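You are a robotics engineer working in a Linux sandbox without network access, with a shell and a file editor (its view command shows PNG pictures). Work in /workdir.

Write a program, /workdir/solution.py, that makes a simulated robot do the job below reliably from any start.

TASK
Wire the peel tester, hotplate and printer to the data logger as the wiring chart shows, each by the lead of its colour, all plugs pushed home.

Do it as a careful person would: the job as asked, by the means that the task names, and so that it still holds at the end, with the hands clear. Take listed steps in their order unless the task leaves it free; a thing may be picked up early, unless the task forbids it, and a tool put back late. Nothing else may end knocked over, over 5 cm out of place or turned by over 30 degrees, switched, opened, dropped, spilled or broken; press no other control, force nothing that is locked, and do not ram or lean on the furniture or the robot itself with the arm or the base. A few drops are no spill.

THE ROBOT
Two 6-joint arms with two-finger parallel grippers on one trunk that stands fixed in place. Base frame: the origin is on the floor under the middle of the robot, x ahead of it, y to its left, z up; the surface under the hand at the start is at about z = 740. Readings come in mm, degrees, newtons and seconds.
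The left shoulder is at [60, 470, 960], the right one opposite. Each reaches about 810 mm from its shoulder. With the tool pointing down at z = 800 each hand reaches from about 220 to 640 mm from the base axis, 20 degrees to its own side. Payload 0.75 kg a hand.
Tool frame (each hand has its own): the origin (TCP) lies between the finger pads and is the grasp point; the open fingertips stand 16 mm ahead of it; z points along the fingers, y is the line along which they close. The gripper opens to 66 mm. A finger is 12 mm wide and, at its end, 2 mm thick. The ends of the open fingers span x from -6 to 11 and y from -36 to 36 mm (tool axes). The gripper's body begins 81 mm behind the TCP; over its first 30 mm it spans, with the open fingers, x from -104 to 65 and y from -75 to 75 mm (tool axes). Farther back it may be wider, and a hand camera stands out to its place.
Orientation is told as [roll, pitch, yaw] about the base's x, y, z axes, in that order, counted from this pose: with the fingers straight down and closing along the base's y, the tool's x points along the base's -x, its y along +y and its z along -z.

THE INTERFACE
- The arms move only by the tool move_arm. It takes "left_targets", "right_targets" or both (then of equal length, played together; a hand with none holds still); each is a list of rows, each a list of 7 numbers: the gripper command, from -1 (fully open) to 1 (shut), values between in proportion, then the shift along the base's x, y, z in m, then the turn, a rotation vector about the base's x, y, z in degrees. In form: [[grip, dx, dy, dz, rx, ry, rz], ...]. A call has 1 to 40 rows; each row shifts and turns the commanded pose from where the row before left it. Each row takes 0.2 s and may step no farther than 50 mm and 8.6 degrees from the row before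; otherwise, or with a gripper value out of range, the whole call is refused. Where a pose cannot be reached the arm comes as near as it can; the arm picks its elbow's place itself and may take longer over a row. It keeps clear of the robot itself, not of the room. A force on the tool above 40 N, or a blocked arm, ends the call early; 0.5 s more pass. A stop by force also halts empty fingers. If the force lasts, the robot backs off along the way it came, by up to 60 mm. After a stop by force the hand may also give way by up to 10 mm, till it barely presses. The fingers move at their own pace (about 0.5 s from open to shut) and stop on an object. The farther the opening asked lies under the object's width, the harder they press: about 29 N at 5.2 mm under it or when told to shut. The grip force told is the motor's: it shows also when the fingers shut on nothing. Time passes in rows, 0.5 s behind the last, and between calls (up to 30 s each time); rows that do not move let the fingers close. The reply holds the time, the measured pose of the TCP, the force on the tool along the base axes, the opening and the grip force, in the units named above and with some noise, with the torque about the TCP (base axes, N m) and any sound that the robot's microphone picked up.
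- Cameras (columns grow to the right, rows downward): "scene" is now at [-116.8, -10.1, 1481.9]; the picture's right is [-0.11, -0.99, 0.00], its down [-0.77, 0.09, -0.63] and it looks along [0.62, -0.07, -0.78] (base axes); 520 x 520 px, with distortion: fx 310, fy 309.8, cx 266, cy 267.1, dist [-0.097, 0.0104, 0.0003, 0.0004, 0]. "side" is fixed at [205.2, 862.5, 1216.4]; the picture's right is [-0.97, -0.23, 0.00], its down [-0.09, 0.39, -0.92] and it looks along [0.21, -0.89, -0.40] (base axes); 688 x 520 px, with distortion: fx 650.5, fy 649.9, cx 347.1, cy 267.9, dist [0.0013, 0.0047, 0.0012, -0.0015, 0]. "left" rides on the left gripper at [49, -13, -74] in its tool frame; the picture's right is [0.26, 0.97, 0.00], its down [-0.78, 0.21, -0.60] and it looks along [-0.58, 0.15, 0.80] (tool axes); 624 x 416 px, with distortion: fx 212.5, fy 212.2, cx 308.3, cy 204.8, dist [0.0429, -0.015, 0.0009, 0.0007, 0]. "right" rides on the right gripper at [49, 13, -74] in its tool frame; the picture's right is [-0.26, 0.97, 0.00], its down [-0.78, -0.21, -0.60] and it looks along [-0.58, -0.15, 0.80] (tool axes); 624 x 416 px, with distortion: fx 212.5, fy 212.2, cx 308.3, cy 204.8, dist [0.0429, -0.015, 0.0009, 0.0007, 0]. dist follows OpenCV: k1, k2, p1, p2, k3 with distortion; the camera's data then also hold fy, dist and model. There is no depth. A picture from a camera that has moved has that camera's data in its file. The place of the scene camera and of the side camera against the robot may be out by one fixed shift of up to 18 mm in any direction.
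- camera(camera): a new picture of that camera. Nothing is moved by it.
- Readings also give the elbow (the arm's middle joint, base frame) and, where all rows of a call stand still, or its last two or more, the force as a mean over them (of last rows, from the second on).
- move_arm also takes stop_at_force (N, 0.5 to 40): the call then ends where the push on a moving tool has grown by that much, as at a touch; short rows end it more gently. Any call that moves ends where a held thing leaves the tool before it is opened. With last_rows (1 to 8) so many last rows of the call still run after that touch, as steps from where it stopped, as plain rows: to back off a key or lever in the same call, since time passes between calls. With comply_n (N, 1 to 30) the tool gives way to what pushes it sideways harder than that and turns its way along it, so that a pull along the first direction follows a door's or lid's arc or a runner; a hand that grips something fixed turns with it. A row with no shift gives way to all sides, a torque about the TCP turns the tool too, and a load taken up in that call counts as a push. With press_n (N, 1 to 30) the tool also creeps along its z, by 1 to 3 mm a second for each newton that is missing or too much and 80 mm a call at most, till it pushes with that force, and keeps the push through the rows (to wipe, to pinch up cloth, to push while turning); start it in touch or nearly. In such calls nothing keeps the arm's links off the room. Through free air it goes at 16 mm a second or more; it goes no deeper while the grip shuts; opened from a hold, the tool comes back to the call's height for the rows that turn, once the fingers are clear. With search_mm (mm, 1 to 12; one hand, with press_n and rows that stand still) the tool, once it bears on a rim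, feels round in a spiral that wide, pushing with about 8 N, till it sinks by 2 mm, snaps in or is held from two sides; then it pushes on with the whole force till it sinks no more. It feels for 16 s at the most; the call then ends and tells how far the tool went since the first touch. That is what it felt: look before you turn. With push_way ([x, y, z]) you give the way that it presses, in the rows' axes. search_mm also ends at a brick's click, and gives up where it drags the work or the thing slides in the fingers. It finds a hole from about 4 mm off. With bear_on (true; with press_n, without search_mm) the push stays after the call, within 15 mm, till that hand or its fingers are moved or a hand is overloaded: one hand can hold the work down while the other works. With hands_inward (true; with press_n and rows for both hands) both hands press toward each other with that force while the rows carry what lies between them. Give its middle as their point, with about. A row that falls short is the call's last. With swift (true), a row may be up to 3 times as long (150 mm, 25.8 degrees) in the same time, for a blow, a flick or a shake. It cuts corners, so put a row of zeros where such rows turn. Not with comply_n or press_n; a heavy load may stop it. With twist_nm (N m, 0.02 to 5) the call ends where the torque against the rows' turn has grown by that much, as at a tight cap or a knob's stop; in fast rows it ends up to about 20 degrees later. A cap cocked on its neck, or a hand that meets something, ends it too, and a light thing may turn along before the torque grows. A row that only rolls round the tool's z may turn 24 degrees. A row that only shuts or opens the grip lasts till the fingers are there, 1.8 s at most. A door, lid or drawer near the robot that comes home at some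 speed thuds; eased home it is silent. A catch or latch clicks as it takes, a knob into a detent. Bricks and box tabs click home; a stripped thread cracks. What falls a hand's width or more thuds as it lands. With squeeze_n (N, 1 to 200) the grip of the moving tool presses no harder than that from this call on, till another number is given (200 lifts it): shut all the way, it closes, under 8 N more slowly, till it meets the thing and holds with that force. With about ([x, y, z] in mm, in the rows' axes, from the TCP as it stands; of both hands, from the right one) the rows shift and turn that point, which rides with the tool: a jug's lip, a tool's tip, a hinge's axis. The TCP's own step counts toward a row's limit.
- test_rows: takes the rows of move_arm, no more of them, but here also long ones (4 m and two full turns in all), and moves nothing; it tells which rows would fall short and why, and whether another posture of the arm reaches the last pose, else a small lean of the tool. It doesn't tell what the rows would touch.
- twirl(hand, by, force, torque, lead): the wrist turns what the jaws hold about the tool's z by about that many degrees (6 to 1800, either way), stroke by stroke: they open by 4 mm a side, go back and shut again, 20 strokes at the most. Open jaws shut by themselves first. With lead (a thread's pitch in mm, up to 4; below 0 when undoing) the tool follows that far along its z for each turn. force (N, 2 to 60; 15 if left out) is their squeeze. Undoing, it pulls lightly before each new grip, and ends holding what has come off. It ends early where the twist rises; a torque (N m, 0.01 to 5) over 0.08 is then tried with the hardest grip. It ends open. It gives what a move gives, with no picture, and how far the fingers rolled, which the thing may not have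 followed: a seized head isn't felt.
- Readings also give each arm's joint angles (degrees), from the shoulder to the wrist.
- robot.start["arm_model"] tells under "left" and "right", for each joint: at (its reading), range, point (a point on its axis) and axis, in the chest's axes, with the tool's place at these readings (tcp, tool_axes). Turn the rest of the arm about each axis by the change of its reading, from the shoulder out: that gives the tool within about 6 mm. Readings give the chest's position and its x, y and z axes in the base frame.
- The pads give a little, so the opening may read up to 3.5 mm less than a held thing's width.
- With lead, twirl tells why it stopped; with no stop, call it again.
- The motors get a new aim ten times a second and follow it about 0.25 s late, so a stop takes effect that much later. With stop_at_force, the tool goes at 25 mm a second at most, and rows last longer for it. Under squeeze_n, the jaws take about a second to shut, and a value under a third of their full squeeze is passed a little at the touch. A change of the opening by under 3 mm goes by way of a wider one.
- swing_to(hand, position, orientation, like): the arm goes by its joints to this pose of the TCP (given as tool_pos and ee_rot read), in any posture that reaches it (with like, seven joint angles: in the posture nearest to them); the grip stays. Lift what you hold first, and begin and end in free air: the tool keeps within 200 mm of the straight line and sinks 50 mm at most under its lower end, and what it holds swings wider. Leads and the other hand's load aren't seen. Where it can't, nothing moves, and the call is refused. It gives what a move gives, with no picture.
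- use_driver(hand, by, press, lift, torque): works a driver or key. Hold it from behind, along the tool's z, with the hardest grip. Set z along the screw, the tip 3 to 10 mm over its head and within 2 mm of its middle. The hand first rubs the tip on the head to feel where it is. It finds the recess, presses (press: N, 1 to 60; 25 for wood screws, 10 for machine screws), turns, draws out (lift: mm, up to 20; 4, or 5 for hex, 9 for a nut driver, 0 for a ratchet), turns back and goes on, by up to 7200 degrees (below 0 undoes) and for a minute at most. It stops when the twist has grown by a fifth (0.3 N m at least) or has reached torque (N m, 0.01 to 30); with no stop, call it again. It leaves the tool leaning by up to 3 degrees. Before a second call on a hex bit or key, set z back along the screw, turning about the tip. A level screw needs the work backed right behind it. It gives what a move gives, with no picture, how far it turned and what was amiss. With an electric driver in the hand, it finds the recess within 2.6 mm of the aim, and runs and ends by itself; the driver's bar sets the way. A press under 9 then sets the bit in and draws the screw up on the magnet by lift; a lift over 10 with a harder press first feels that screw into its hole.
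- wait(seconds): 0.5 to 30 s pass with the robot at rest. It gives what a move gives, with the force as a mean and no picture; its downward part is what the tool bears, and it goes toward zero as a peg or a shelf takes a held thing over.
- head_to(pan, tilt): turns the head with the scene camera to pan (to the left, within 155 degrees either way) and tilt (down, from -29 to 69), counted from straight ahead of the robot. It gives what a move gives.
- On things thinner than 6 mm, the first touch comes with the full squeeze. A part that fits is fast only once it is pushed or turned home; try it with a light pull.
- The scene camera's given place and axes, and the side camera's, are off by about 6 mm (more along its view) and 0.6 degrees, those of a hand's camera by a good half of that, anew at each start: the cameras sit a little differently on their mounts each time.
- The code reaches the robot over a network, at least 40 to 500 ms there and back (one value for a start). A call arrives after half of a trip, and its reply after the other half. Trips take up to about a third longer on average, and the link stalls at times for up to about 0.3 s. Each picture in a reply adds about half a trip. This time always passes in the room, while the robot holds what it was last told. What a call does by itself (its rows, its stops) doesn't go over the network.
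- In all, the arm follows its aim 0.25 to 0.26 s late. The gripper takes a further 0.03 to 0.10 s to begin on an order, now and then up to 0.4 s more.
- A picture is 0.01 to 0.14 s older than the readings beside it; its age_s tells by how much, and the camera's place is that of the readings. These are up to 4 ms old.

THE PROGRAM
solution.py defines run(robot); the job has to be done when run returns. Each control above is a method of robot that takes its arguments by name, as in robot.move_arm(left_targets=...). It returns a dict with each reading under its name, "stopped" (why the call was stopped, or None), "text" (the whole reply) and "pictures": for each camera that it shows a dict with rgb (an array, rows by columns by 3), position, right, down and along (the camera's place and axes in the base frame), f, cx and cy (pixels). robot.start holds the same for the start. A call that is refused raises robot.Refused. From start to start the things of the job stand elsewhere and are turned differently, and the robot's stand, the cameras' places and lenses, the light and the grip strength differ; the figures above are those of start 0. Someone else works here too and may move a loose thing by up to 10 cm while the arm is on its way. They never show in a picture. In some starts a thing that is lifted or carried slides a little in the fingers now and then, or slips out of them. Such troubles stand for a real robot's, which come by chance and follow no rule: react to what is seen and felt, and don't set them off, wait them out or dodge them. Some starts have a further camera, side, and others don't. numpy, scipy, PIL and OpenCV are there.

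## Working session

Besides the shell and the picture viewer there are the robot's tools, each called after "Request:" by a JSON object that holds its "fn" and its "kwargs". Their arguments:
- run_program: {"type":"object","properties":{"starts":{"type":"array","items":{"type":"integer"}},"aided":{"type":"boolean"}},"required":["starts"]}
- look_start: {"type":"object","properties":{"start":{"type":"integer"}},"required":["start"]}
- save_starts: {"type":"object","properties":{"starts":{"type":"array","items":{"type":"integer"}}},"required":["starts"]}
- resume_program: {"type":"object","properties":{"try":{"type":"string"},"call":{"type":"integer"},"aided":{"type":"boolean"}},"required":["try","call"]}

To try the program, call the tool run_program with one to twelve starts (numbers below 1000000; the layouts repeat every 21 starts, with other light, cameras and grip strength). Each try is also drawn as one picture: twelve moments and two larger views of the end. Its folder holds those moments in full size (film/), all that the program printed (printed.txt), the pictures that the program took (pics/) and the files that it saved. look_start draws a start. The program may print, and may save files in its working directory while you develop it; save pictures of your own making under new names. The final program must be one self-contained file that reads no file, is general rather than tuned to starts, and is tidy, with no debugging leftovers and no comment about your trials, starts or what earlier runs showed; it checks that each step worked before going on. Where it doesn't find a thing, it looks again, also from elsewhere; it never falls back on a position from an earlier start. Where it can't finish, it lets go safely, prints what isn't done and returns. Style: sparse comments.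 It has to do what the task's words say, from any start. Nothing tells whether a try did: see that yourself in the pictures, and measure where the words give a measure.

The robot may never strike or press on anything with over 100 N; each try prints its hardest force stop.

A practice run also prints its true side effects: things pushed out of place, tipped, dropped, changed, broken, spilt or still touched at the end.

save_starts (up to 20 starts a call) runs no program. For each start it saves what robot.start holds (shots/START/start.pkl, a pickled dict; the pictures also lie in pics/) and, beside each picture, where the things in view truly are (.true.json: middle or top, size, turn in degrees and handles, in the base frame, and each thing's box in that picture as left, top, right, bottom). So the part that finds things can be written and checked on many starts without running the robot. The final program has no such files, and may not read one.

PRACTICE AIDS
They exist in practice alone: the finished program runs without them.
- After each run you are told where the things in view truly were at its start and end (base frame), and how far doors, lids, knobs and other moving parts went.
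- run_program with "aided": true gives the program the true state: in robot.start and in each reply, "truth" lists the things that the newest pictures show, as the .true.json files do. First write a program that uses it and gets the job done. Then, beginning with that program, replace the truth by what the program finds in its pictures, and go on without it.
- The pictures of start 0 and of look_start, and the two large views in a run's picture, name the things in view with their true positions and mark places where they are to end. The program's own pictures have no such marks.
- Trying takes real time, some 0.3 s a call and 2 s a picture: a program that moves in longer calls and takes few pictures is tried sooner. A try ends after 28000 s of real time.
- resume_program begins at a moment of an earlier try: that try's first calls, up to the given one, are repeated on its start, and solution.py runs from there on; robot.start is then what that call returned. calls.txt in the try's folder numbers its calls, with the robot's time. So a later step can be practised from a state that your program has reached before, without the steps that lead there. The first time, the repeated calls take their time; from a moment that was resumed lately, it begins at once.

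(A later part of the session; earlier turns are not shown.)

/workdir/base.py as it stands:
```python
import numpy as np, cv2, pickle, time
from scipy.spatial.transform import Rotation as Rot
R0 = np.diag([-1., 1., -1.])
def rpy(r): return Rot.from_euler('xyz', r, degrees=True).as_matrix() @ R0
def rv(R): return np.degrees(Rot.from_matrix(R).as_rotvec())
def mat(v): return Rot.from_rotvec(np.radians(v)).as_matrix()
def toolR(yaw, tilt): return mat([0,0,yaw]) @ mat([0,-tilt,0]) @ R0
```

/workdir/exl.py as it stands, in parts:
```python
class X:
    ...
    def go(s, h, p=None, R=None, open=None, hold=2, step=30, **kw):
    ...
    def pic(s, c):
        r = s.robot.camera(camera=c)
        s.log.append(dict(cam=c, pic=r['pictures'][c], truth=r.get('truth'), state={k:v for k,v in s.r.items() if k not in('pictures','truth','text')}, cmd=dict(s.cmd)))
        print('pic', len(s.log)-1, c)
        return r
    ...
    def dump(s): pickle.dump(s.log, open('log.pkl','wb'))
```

View /workdir/v/a.png

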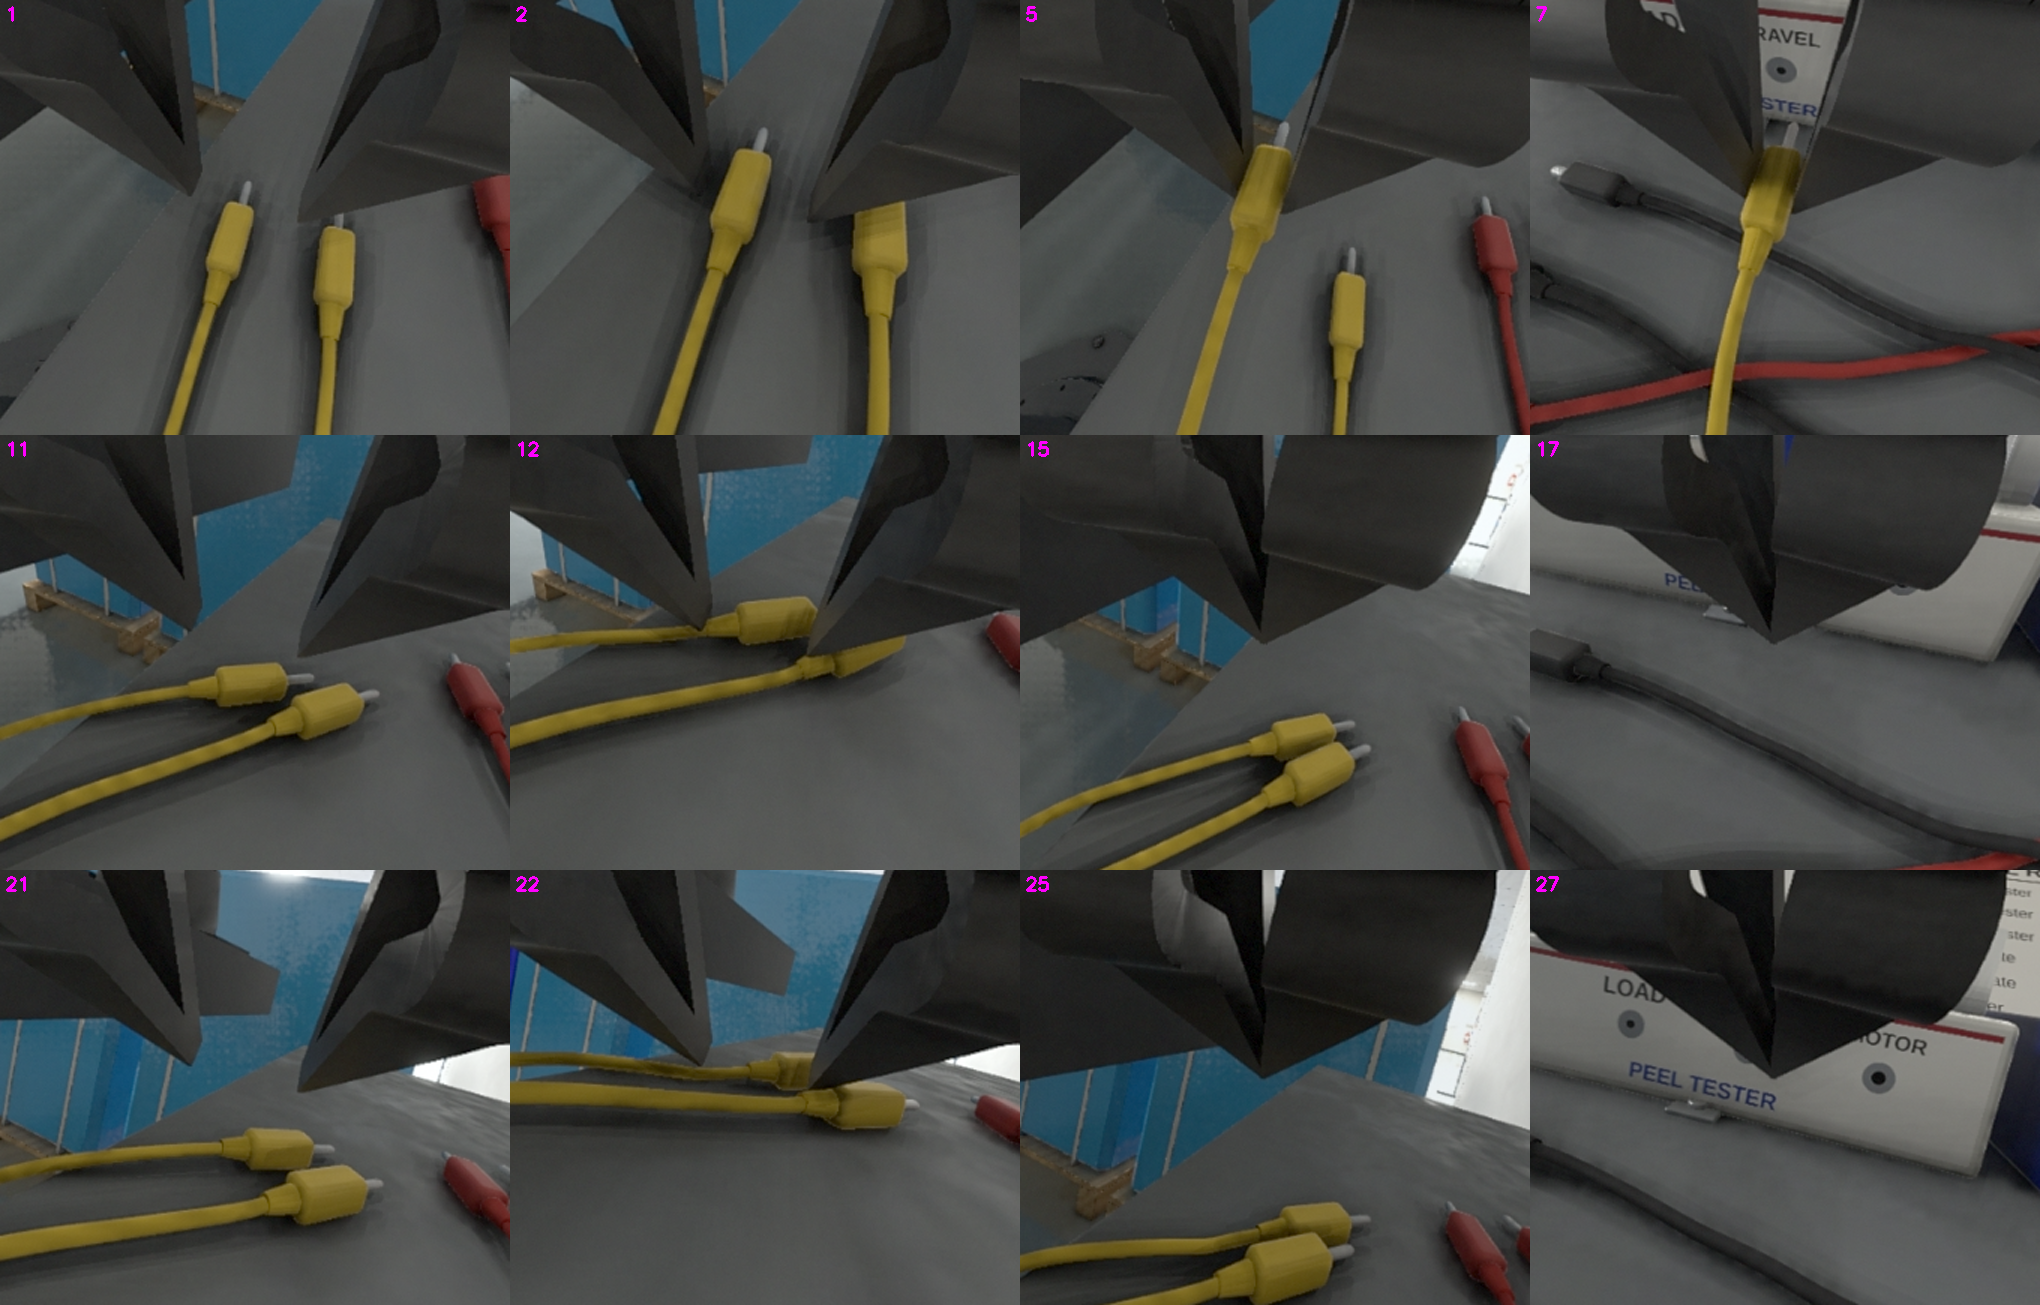

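View /workdir/v/b.png

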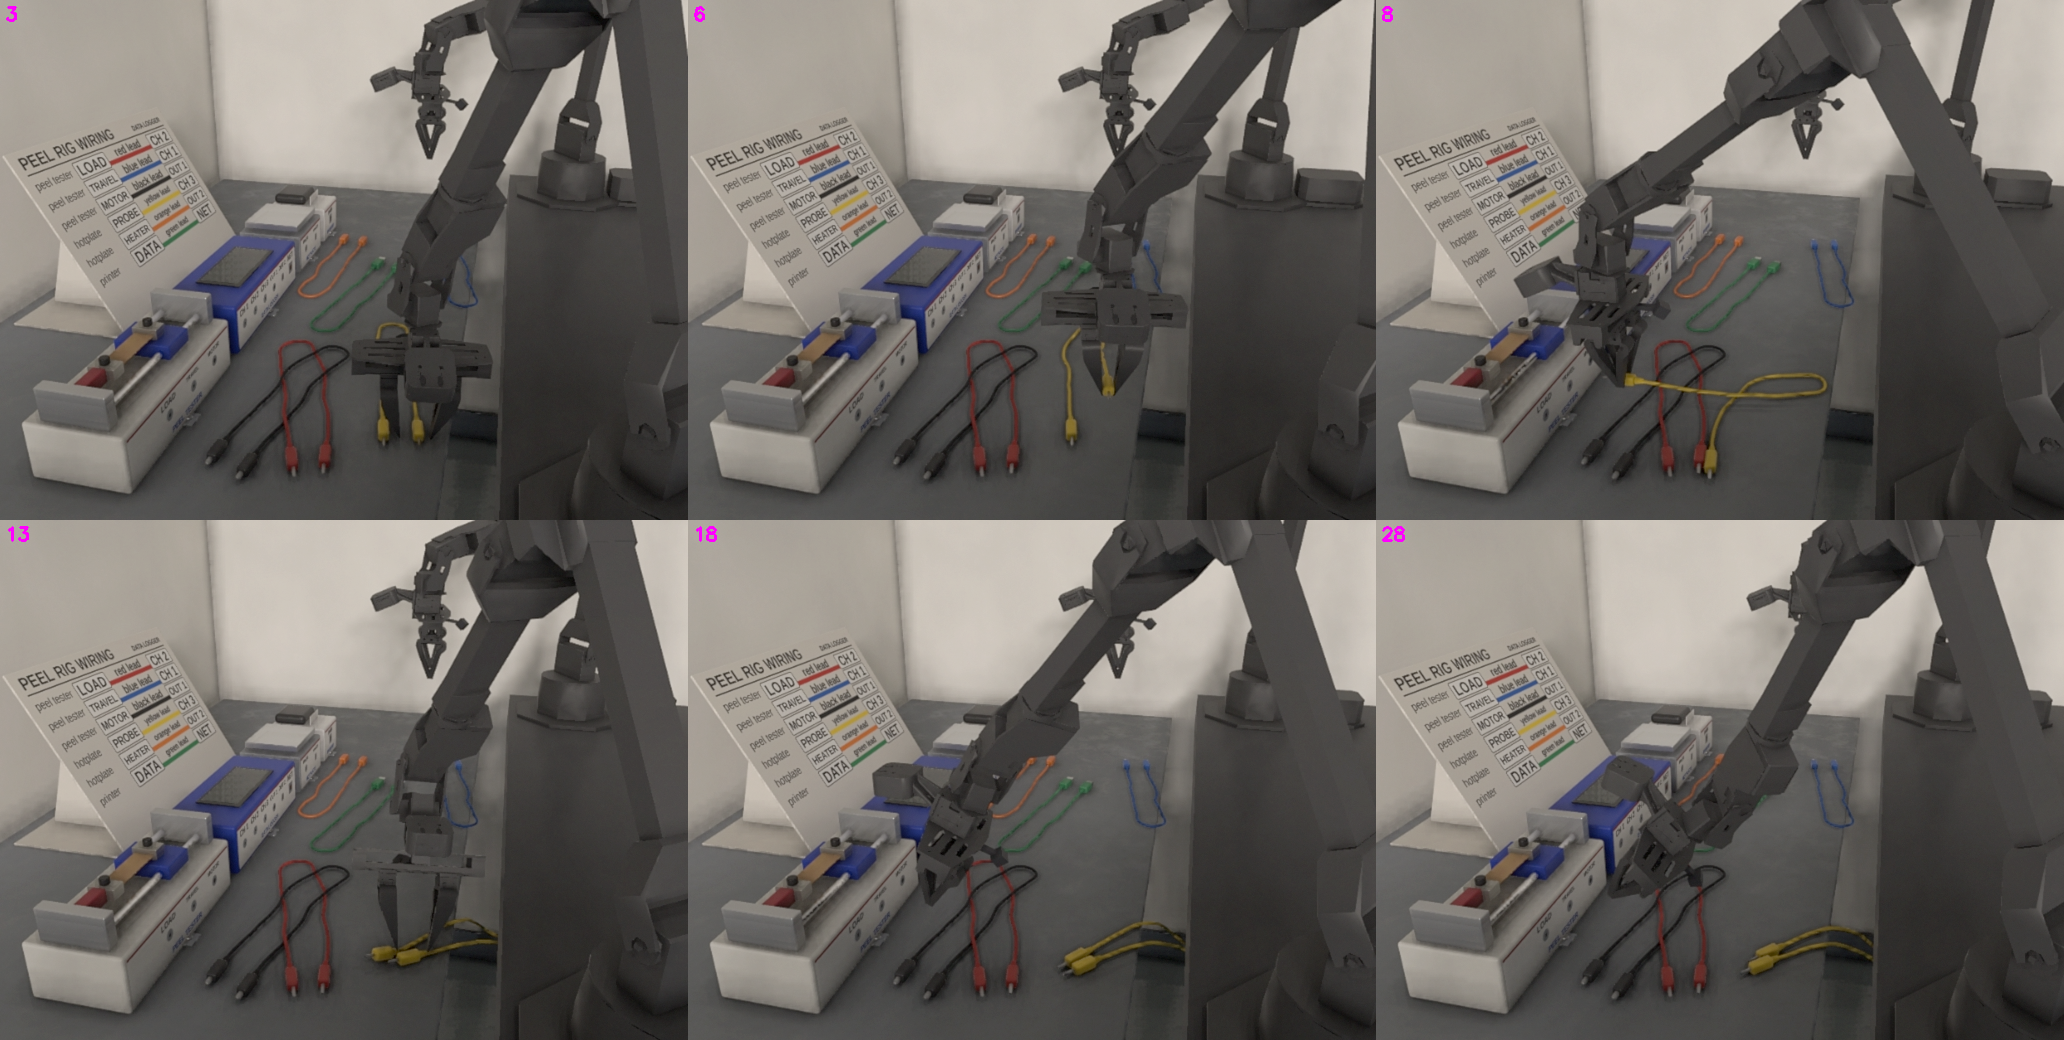

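```bash
cd /workdir; cat > ex3.py <<'E'
def run(robot):
    x = X(robot)
    x.go('right', [330, -330, 950], toolR(0, 0))
    x.go('left', [330, 330, 950], toolR(0, 0))
    for h, ys in (('left', (330, 270, 210, 130, 60, 0, -50)), ('right', (-370, -310, -240, -170, -90, -20, 30))):
        for y in ys:
            x.go(h, [490, y, 840], toolR(0, 58)); x.pic(h)
        s = 1 if h=='left' else -1
        for y in (s*60, s*250):
            for yaw, tilt, px, z in ((0,30,440,830),(25,20,420,810),(-25,20,420,810),(0,0,450,800),(0,15,350,900)):
                x.go(h, [px, y, z], toolR(yaw, tilt)); x.pic(h)
        x.go(h, [330, s*330, 950], toolR(0, 0))
    h='left'
    p=np.array([480., 60, 790]); 
    x.go(h, p+[-30,0,30], toolR(0,25)); x.go(h, p); x.pic(h)
    for ax in range(3):
        for d in (2,2,2,2,-2,-2,-2,-2,-2,-2,-2,2,2,2):
            p[ax]+=d; x.go(h, p, hold=1); x.pic(h)
    x.dump()
E
cat base.py exl.py ex3.py > solution.py
```

```text
(no output)
```

Request:
{"fn": "run_program", "kwargs": {"starts": [0,21]}}

```text
start 0: the program ran to its end; ended at 125 s after 159 calls; force stops 0; side effects: none; picture: runs/005_start0/film.png
truly, at the start (base frame, mm): red lead middle [424.0, 189.0, 743.0]; red plug middle [358.0, 323.0, 746.0], turned 11.0 degrees; red plug middle [391.0, 336.0, 746.0], turned 24.0 degrees; blue lead middle [258.0, -213.0, 742.0]; blue plug middle [267.0, -365.0, 746.0], turned -169.0 degrees; blue plug middle [307.0, -357.0, 746.0], turned -169.0 degrees; black lead middle [431.0, 202.0, 745.0]; black plug middle [435.0, 355.0, 746.0], turned -6.0 degrees; black plug middle [476.0, 341.0, 746.0], turned -4.0 degrees; yellow lead middle [316.0, 112.0, 742.0]; yellow plug middle [265.0, 255.0, 746.0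], turned 12.0 degrees; yellow plug middle [304.0, 263.0, 746.0], turned 12.0 degrees; orange lead middle [486.0, -189.0, 742.0]; orange plug middle [457.0, -335.0, 746.0], turned 176.0 degrees; orange plug middle [497.0, -338.0, 746.0], turned 176.0 degrees; green lead middle [418.0, -77.0, 742.0]
truly, at the end (base frame, mm): red lead middle [424.0, 189.0, 743.0]; red plug middle [358.0, 323.0, 746.0], turned 11.0 degrees; red plug middle [391.0, 336.0, 746.0], turned 24.0 degrees; blue lead middle [258.0, -213.0, 742.0]; blue plug middle [267.0, -365.0, 746.0], turned -169.0 degrees; blue plug middle [307.0, -357.0, 746.0], turned -169.0 degrees; black lead middle [431.0, 202.0, 745.0]; black plug middle [435.0, 355.0, 746.0], turned -6.0 degrees; black plug middle [476.0, 341.0, 746.0], turned -4.0 degrees; yellow lead middle [316.0, 112.0, 742.0]; yellow plug middle [265.0, 255.0, 746.0], turned 12.0 degrees; yellow plug middle [304.0, 263.0, 746.0], turned 12.0 degrees; orange lead middle [486.0, -189.0, 742.0]; orange plug middle [457.0, -335.0, 746.0], turned 176.0 degrees; orange plug middle [497.0, -338.0, 746.0], turned 176.0 degrees; green lead middle [418.0, -77.0, 742.0]
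cmd [480.  56. 790.] err [-2.8  3.6  0.6] [-0.2  0.1 -0.5] F [0.4, -0.6, 0.0] [0.1, 0.02, 0.01] op 66.0 0.0 None 108.0 wall 0.4
pic 60 left
left cmd [480.  58. 790.] err [-3.6  2.3 -1.3] [-0.1  0.2 -0.5] F [2.5, -3.1, 0.2] [0.14, 0.08, 0.06] op 66.0 0.1 None 109.0 wall 0.4
pic 61 left
left cmd [480.  60. 790.] err [-4.4  0.8 -2.9] [ 0.   0.3 -0.6] F [2.3, -3.1, -0.3] [0.07, 0.07, 0.04] op 66.0 0.0 None 110.1 wall 0.4
pic 62 left
left cmd [480.  60. 792.] err [-4.1  1.3 -5. ] [ 0.   0.3 -0.6] F [2.0, -3.3, -1.5] [0.0, -0.02, 0.0] op 66.0 0.1 None 111.1 wall 0.5
pic 63 left
left cmd [480.  60. 794.] err [-4.4  1.9 -6.8] [ 0.2  0.5 -0.7] F [2.0, -1.5, -0.8] [-0.09, -0.08, -0.05] op 66.0 0.0 None 112.2 wall 0.4
pic 64 left
left cmd [480.  60. 796.] err [-4.6  2.2 -8.7] [ 0.3  0.5 -0.7] F [3.1, -3.3, -2.6] [-0.13, -0.07, -0.02] op 66.0 0.2 None 113.2 wall 0.4
pic 65 left
left cmd [480.  60. 798.] err [ -5.    3.4 -11. ] [ 0.5  0.7 -0.7] F [2.9, -2.6, -2.0] [-0.08, -0.1, -0.06] op 66.0 0.1 None 114.2 wall 0.4
pic 66 left
left cmd [480.  60. 796.] err [-5.   3.5 -8.9] [ 0.5  0.7 -0.7] F [2.4, -3.5, -0.9] [0.04, 0.02, 0.05] op 66.0 0.1 None 115.3 wall 0.4
pic 67 left
left cmd [480.  60. 794.] err [-5.   3.5 -6.8] [ 0.5  0.7 -0.7] F [2.2, -1.6, -1.0] [0.05, 0.03, 0.05] op 66.0 0.1 None 116.3 wall 0.5
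pic 68 left
left cmd [480.  60. 792.] err [-4.8  3.2 -5.2] [ 0.3  0.6 -0.6] F [3.0, -3.5, 0.1] [0.08, 0.03, 0.03] op 66.0 0.1 None 117.3 wall 0.4
pic 69 left
left cmd [480.  60. 790.] err [-4.4  2.7 -3. ] [ 0.1  0.5 -0.6] F [1.6, -3.7, -0.3] [0.09, 0.08, 0.04] op 66.0 0.1 None 118.4 wall 0.4
pic 70 left
left cmd [480.  60. 788.] err [-4.3  2.6 -1. ] [ 0.1  0.4 -0.6] F [0.1, -0.6, 0.8] [0.11, 0.1, 0.06] op 66.0 0.1 None 119.4 wall 0.4
pic 71 left
left cmd [480.  60. 786.] err [-3.6  2.1  1.1] [-0.1  0.2 -0.6] F [-0.6, -0.3, 0.2] [0.11, 0.11, 0.04] op 66.0 0.1 None 120.4 wall 0.5
pic 72 left
left cmd [480.  60. 784.] err [-3.3  1.8  3. ] [-0.3  0.1 -0.6] F [1.3, -0.1, 1.1] [0.07, 0.08, 0.08] op 66.0 0.1 None 121.5 wall 0.4
pic 73 left
left cmd [480.  60. 786.] err [-3.4  1.9  0.8] [-0.3  0.1 -0.6] F [0.6, -1.3, 0.1] [-0.01, 0.02, 0.02] op 66.0 0.1 None 122.5 wall 0.4
pic 74 left
left cmd [480.  60. 788.] err [-3.5  2.  -1.3] [-0.3  0.2 -0.6] F [1.6, -1.4, 0.3] [-0.09, 0.0, -0.03] op 66.0 0.2 None 123.5 wall 0.4
pic 75 left
left cmd [480.  60. 790.] err [-3.9  2.8 -3.3] [ 0.1  0.3 -0.6] F [0.5, -1.6, -1.2] [-0.03, -0.05, -0.07] op 66.0 0.0 None 124.6 wall 0.4
pic 76 left

start 21: the program ran to its end; ended at 125 s after 159 calls; force stops 0; side effects: none; picture: runs/005_start21/film.png
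truly, at the start (base frame, mm): red lead middle [424.0, 189.0, 743.0]; red plug middle [358.0, 323.0, 746.0], turned 11.0 degrees; red plug middle [391.0, 336.0, 746.0], turned 24.0 degrees; blue lead middle [258.0, -213.0, 742.0]; blue plug middle [267.0, -365.0, 746.0], turned -169.0 degrees; blue plug middle [307.0, -357.0, 746.0], turned -169.0 degrees; black lead middle [431.0, 202.0, 745.0]; black plug middle [435.0, 355.0, 746.0], turned -6.0 degrees; black plug middle [476.0, 341.0, 746.0], turned -4.0 degrees; yellow lead middle [316.0, 112.0, 742.0]; yellow plug middle [265.0, 255.0, 746.0], turned 12.0 degrees; yellow plug middle [304.0, 263.0, 746.0], turned 12.0 degrees; orange lead middle [486.0, -189.0, 742.0]; orange plug middle [457.0, -335.0, 746.0], turned 176.0 degrees; orange plug middle [497.0, -338.0, 746.0], turned 176.0 degrees; green lead middle [418.0, -77.0, 742.0]
truly, at the end (base frame, mm): red lead middle [424.0, 189.0, 743.0]; red plug middle [358.0, 323.0, 746.0], turned 11.0 degrees; red plug middle [391.0, 336.0, 746.0], turned 24.0 degrees; blue lead middle [258.0, -213.0, 742.0]; blue plug middle [267.0, -365.0, 746.0], turned -169.0 degrees; blue plug middle [307.0, -357.0, 746.0], turned -169.0 degrees; black lead middle [431.0, 202.0, 745.0]; black plug middle [435.0, 355.0, 746.0], turned -6.0 degrees; black plug middle [476.0, 341.0, 746.0], turned -4.0 degrees; yellow lead middle [316.0, 112.0, 742.0]; yellow plug middle [265.0, 255.0, 746.0], turned 12.0 degrees; yellow plug middle [304.0, 263.0, 746.0], turned 12.0 degrees; orange lead middle [486.0, -189.0, 742.0]; orange plug middle [457.0, -335.0, 746.0], turned 176.0 degrees; orange plug middle [497.0, -338.0, 746.0], turned 176.0 degrees; green lead middle [418.0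, -77.0, 742.0]
56. 790.] err [-2.1  2.8 -1.1] [-0.1  0.  -0.2] F [0.2, 2.6, 0.6] [0.07, 0.01, 0.02] op 66.2 0.1 None 108.5 wall 0.4
pic 60 left
left cmd [480.  58. 790.] err [-2.2  0.8 -1.8] [-0.1  0.1 -0.2] F [2.3, -2.8, 1.5] [0.13, 0.05, 0.09] op 66.2 0.0 None 109.6 wall 0.5
pic 61 left
left cmd [480.  60. 790.] err [-4.   1.3 -5.8] [ 0.1  0.4 -0.5] F [2.0, -4.6, -1.0] [0.08, 0.02, 0.09] op 66.2 0.1 None 110.6 wall 0.4
pic 62 left
left cmd [480.  60. 792.] err [-3.9  1.7 -7.9] [ 0.2  0.4 -0.4] F [3.1, -3.6, -1.2] [0.01, 0.02, 0.05] op 66.2 0.1 None 111.7 wall 0.4
pic 63 left
left cmd [480.  60. 794.] err [-4.   1.8 -9.9] [ 0.3  0.4 -0.6] F [2.9, -4.3, -1.5] [-0.07, -0.05, -0.05] op 66.2 0.0 None 112.7 wall 0.5
pic 64 left
left cmd [480.  60. 796.] err [ -4.3   2.3 -11.8] [ 0.5  0.5 -0.6] F [4.2, -4.1, -3.0] [-0.12, -0.09, -0.06] op 66.2 0.1 None 113.8 wall 0.4
pic 65 left
left cmd [480.  60. 798.] err [ -4.8   3.  -14.1] [ 0.5  0.6 -0.5] F [3.9, -5.9, -2.9] [-0.07, -0.06, -0.08] op 66.2 0.1 None 114.8 wall 0.4
pic 66 left
left cmd [480.  60. 796.] err [ -5.4   3.7 -12.7] [ 0.6  0.7 -0.6] F [2.6, -4.3, -2.2] [-0.03, -0.05, 0.03] op 66.2 0.1 None 115.9 wall 0.4
pic 67 left
left cmd [480.  60. 794.] err [ -5.3   3.7 -10.5] [ 0.6  0.7 -0.6] F [2.8, -3.4, -2.6] [0.03, 0.02, 0.04] op 66.2 0.1 None 116.9 wall 0.4
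pic 68 left
left cmd [480.  60. 792.] err [-5.2  3.4 -8.4] [ 0.5  0.6 -0.5] F [2.9, -2.9, -0.7] [0.11, 0.08, 0.06] op 66.2 0.0 None 118.0 wall 0.4
pic 69 left
left cmd [480.  60. 790.] err [-5.   3.1 -6.2] [ 0.4  0.6 -0.5] F [1.3, -1.4, -0.8] [0.08, 0.08, 0.07] op 66.2 0.1 None 119.0 wall 0.5
pic 70 left
left cmd [480.  60. 788.] err [-4.1  2.3 -3.8] [ 0.2  0.4 -0.5] F [0.0, -1.4, 1.0] [0.09, 0.06, 0.07] op 66.2 0.0 None 120.1 wall 0.4
pic 71 left
left cmd [480.  60. 786.] err [-3.9  2.2 -1.8] [ 0.1  0.3 -0.5] F [-0.5, -0.6, 1.1] [0.08, 0.1, 0.08] op 66.2 0.1 None 121.1 wall 0.4
pic 72 left
left cmd [480.  60. 784.] err [-3.6  1.8  0.2] [-0.1  0.2 -0.4] F [-1.3, 2.5, 1.0] [0.09, 0.1, 0.05] op 66.2 0.1 None 122.2 wall 0.5
pic 73 left
left cmd [480.  60. 786.] err [-3.6  1.8 -1.8] [-0.1  0.2 -0.4] F [0.4, 0.2, 1.2] [-0.02, 0.01, 0.0] op 66.2 0.2 None 123.2 wall 0.4
pic 74 left
left cmd [480.  60. 788.] err [-3.6  1.9 -3.9] [-0.1  0.2 -0.4] F [1.0, -2.1, -1.1] [-0.01, -0.01, 0.0] op 66.2 0.0 None 124.3 wall 0.4
pic 75 left
left cmd [480.  60. 790.] err [-3.8  2.4 -6. ] [ 0.1  0.3 -0.4] F [0.7, 0.0, -1.4] [-0.11, -0.09, -0.05] op 66.2 0.1 None 125.3 wall 0.4
pic 76 left
```

```bash
cd /workdir; ls runs; grep -v "^pic" runs/005*/printed.txt | cut -c1-150 | tail -45
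```

```text
003_start0
004_start0
005_start0
005_start21
runs/005_start21/printed.txt:right cmd [ 330. -330.  950.] err [-4.6 -1.2 -4. ] [0.  1.2 0. ] F [0.6, 0.9, -2.9] [0.01, -0.13, 0.07] op 65.9 0.1 None 
runs/005_start21/printed.txt:left cmd [450.  60. 820.] err [-2.   4.6 -0.7] [-0.1  0.2 -0.4] F [-3.5, 4.9, 1.1] [-0.13, 0.0, -0.04] op 66.2 0.1 None 8
runs/005_start21/printed.txt:left cmd [480.  60. 790.] err [-2.3  5.3 -0.6] [ 0.2  0.2 -0.2] F [-4.5, 4.8, 0.8] [0.09, -0.01, -0.01] op 66.2 0.2 None 
runs/005_start21/printed.txt:left cmd [482.  60. 790.] err [-3.5  4.6 -0.9] [ 0.1  0.2 -0.4] F [-3.9, 4.9, 1.3] [0.11, -0.05, 0.01] op 66.2 0.1 None 8
runs/005_start21/printed.txt:left cmd [484.  60. 790.] err [-4.2  2.6 -1.1] [-0.1  0.1 -0.5] F [-4.7, 5.4, 1.0] [-0.07, -0.08, -0.04] op 66.2 0.0 None
runs/005_start21/printed.txt:left cmd [486.  60. 790.] err [-4.2  3.  -1.4] [-0.1  0.1 -0.4] F [-4.2, 4.5, 1.2] [-0.05, -0.08, -0.08] op 66.2 0.0 None
runs/005_start21/printed.txt:left cmd [488.  60. 790.] err [-4.3  2.7 -1.5] [-0.2  0.1 -0.6] F [-4.6, 5.1, 1.1] [-0.11, -0.08, -0.11] op 66.2 0.0 None
runs/005_start21/printed.txt:left cmd [486.  60. 790.] err [-2.3  2.7 -1.5] [-0.1  0.1 -0.4] F [-2.6, 3.0, -0.2] [-0.08, -0.02, -0.09] op 66.2 0.0 Non
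runs/005_start21/printed.txt:left cmd [484.  60. 790.] err [-0.6  2.4 -1.6] [-0.3  0.1 -0.2] F [1.6, -1.8, -0.6] [-0.02, 0.02, 0.0] op 66.2 0.0 None 8
runs/005_start21/printed.txt:left cmd [482.  60. 790.] err [-1.9  3.1 -4.6] [ 0.1  0.3 -0.2] F [1.9, -3.5, 0.0] [0.06, 0.14, 0.1] op 66.2 0.1 None 88.
runs/005_start21/printed.txt:left cmd [480.  60. 790.] err [-1.5  4.6 -7.2] [ 0.3  0.5 -0.2] F [3.2, -4.7, -0.3] [0.08, 0.11, 0.09] op 66.2 0.1 None 8
runs/005_start21/printed.txt:left cmd [478.  60. 790.] err [-1.9  3.8 -8.4] [ 0.4  0.6 -0.2] F [3.8, -4.9, -1.4] [0.13, 0.07, 0.03] op 66.2 0.1 None 9
runs/005_start21/printed.txt:left cmd [476.  60. 790.] err [ -2.8   5.3 -11.6] [ 0.7  0.8 -0.2] F [5.1, -5.3, -1.5] [0.09, 0.11, 0.07] op 66.2 0.0 Non
runs/005_start21/printed.txt:left cmd [474.  60. 790.] err [ -3.6   5.2 -13.4] [ 0.8  0.9 -0.1] F [5.1, -5.9, -2.0] [0.11, 0.06, 0.06] op 66.2 0.1 Non
runs/005_start21/printed.txt:left cmd [476.  60. 790.] err [ -5.5   5.1 -13.2] [ 0.8  0.9 -0.2] F [2.4, -3.3, -0.9] [0.06, 0.04, 0.05] op 66.2 0.0 Non
runs/005_start21/printed.txt:left cmd [478.  60. 790.] err [ -7.4   5.  -12.9] [ 0.8  0.9 -0.4] F [0.8, -0.3, -1.2] [0.0, -0.04, 0.0] op 66.2 0.2 None
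runs/005_start21/printed.txt:left cmd [480.  60. 790.] err [ -7.2   4.3 -10.8] [ 0.6  0.7 -0.6] F [-1.7, 1.9, -0.4] [-0.1, -0.07, -0.09] op 66.2 0.0 N
runs/005_start21/printed.txt:left cmd [480.  62. 790.] err [ -6.1   2.8 -10.6] [ 0.6  0.7 -0.5] F [2.8, -4.2, -0.5] [0.12, 0.1, 0.07] op 66.2 0.0 None
runs/005_start21/printed.txt:left cmd [480.  64. 790.] err [ -5.9   3.7 -12.9] [ 0.7  0.9 -0.4] F [4.3, -6.3, -2.2] [0.12, 0.08, 0.05] op 66.2 0.0 Non
runs/005_start21/printed.txt:left cmd [480.  66. 790.] err [ -6.2   3.6 -13.6] [ 0.8  1.  -0.3] F [3.7, -6.9, -2.1] [0.1, 0.06, 0.07] op 66.2 0.2 None
runs/005_start21/printed.txt:left cmd [480.  68. 790.] err [ -5.8   3.7 -14.1] [ 0.7  1.  -0.3] F [5.4, -5.9, -2.7] [0.03, 0.07, 0.07] op 66.2 0.1 Non
runs/005_start21/printed.txt:left cmd [480.  66. 790.] err [ -5.8   5.7 -13.9] [ 0.7  1.  -0.3] F [0.4, -1.4, -2.2] [-0.04, 0.0, 0.02] op 66.2 0.1 Non
runs/005_start21/printed.txt:left cmd [480.  64. 790.] err [ -5.3   7.6 -12.6] [ 0.8  0.9 -0.2] F [-1.1, 0.2, -1.1] [-0.12, -0.03, -0.04] op 66.2 0.2 
runs/005_start21/printed.txt:left cmd [480.  62. 790.] err [ -4.6   7.4 -10.1] [ 0.6  0.7 -0.3] F [-2.1, 2.8, -0.4] [-0.07, -0.07, -0.06] op 66.2 0.1 
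runs/005_start21/printed.txt:left cmd [480.  60. 790.] err [-3.   6.  -5.5] [ 0.3  0.4 -0.2] F [-2.4, 5.2, -0.6] [-0.11, -0.09, -0.07] op 66.2 0.0 Non
runs/005_start21/printed.txt:left cmd [480.  58. 790.] err [-2.9  6.1 -3.6] [ 0.2  0.3 -0.2] F [-2.9, 4.3, 1.5] [-0.09, -0.08, -0.09] op 66.2 0.1 None
runs/005_start21/printed.txt:left cmd [480.  56. 790.] err [-2.2  4.7 -0.8] [-0.1  0.1 -0.2] F [-4.5, 6.0, 1.6] [-0.08, -0.09, -0.03] op 66.2 0.1 None
runs/005_start21/printed.txt:left cmd [480.  54. 790.] err [-2.1  5.1 -1. ] [-0.1  0.1 -0.2] F [-4.4, 5.2, 0.8] [-0.09, -0.06, -0.04] op 66.2 0.0 None
runs/005_start21/printed.txt:left cmd [480.  56. 790.] err [-2.1  2.8 -1.1] [-0.1  0.  -0.2] F [0.2, 2.6, 0.6] [0.07, 0.01, 0.02] op 66.2 0.1 None 108
runs/005_start21/printed.txt:left cmd [480.  58. 790.] err [-2.2  0.8 -1.8] [-0.1  0.1 -0.2] F [2.3, -2.8, 1.5] [0.13, 0.05, 0.09] op 66.2 0.0 None 10
runs/005_start21/printed.txt:left cmd [480.  60. 790.] err [-4.   1.3 -5.8] [ 0.1  0.4 -0.5] F [2.0, -4.6, -1.0] [0.08, 0.02, 0.09] op 66.2 0.1 None 1
runs/005_start21/printed.txt:left cmd [480.  60. 792.] err [-3.9  1.7 -7.9] [ 0.2  0.4 -0.4] F [3.1, -3.6, -1.2] [0.01, 0.02, 0.05] op 66.2 0.1 None 1
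runs/005_start21/printed.txt:left cmd [480.  60. 794.] err [-4.   1.8 -9.9] [ 0.3  0.4 -0.6] F [2.9, -4.3, -1.5] [-0.07, -0.05, -0.05] op 66.2 0.0 Non
runs/005_start21/printed.txt:left cmd [480.  60. 796.] err [ -4.3   2.3 -11.8] [ 0.5  0.5 -0.6] F [4.2, -4.1, -3.0] [-0.12, -0.09, -0.06] op 66.2 0.1 
runs/005_start21/printed.txt:left cmd [480.  60. 798.] err [ -4.8   3.  -14.1] [ 0.5  0.6 -0.5] F [3.9, -5.9, -2.9] [-0.07, -0.06, -0.08] op 66.2 0.1 
runs/005_start21/printed.txt:left cmd [480.  60. 796.] err [ -5.4   3.7 -12.7] [ 0.6  0.7 -0.6] F [2.6, -4.3, -2.2] [-0.03, -0.05, 0.03] op 66.2 0.1 N
runs/005_start21/printed.txt:left cmd [480.  60. 794.] err [ -5.3   3.7 -10.5] [ 0.6  0.7 -0.6] F [2.8, -3.4, -2.6] [0.03, 0.02, 0.04] op 66.2 0.1 Non
runs/005_start21/printed.txt:left cmd [480.  60. 792.] err [-5.2  3.4 -8.4] [ 0.5  0.6 -0.5] F [2.9, -2.9, -0.7] [0.11, 0.08, 0.06] op 66.2 0.0 None 1
runs/005_start21/printed.txt:left cmd [480.  60. 790.] err [-5.   3.1 -6.2] [ 0.4  0.6 -0.5] F [1.3, -1.4, -0.8] [0.08, 0.08, 0.07] op 66.2 0.1 None 1
runs/005_start21/printed.txt:left cmd [480.  60. 788.] err [-4.1  2.3 -3.8] [ 0.2  0.4 -0.5] F [0.0, -1.4, 1.0] [0.09, 0.06, 0.07] op 66.2 0.0 None 12
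runs/005_start21/printed.txt:left cmd [480.  60. 786.] err [-3.9  2.2 -1.8] [ 0.1  0.3 -0.5] F [-0.5, -0.6, 1.1] [0.08, 0.1, 0.08] op 66.2 0.1 None 12
runs/005_start21/printed.txt:left cmd [480.  60. 784.] err [-3.6  1.8  0.2] [-0.1  0.2 -0.4] F [-1.3, 2.5, 1.0] [0.09, 0.1, 0.05] op 66.2 0.1 None 122
runs/005_start21/printed.txt:left cmd [480.  60. 786.] err [-3.6  1.8 -1.8] [-0.1  0.2 -0.4] F [0.4, 0.2, 1.2] [-0.02, 0.01, 0.0] op 66.2 0.2 None 123
runs/005_start21/printed.txt:left cmd [480.  60. 788.] err [-3.6  1.9 -3.9] [-0.1  0.2 -0.4] F [1.0, -2.1, -1.1] [-0.01, -0.01, 0.0] op 66.2 0.0 None 
runs/005_start21/printed.txt:left cmd [480.  60. 790.] err [-3.8  2.4 -6. ] [ 0.1  0.3 -0.4] F [0.7, 0.0, -1.4] [-0.11, -0.09, -0.05] op 66.2 0.1 None
```

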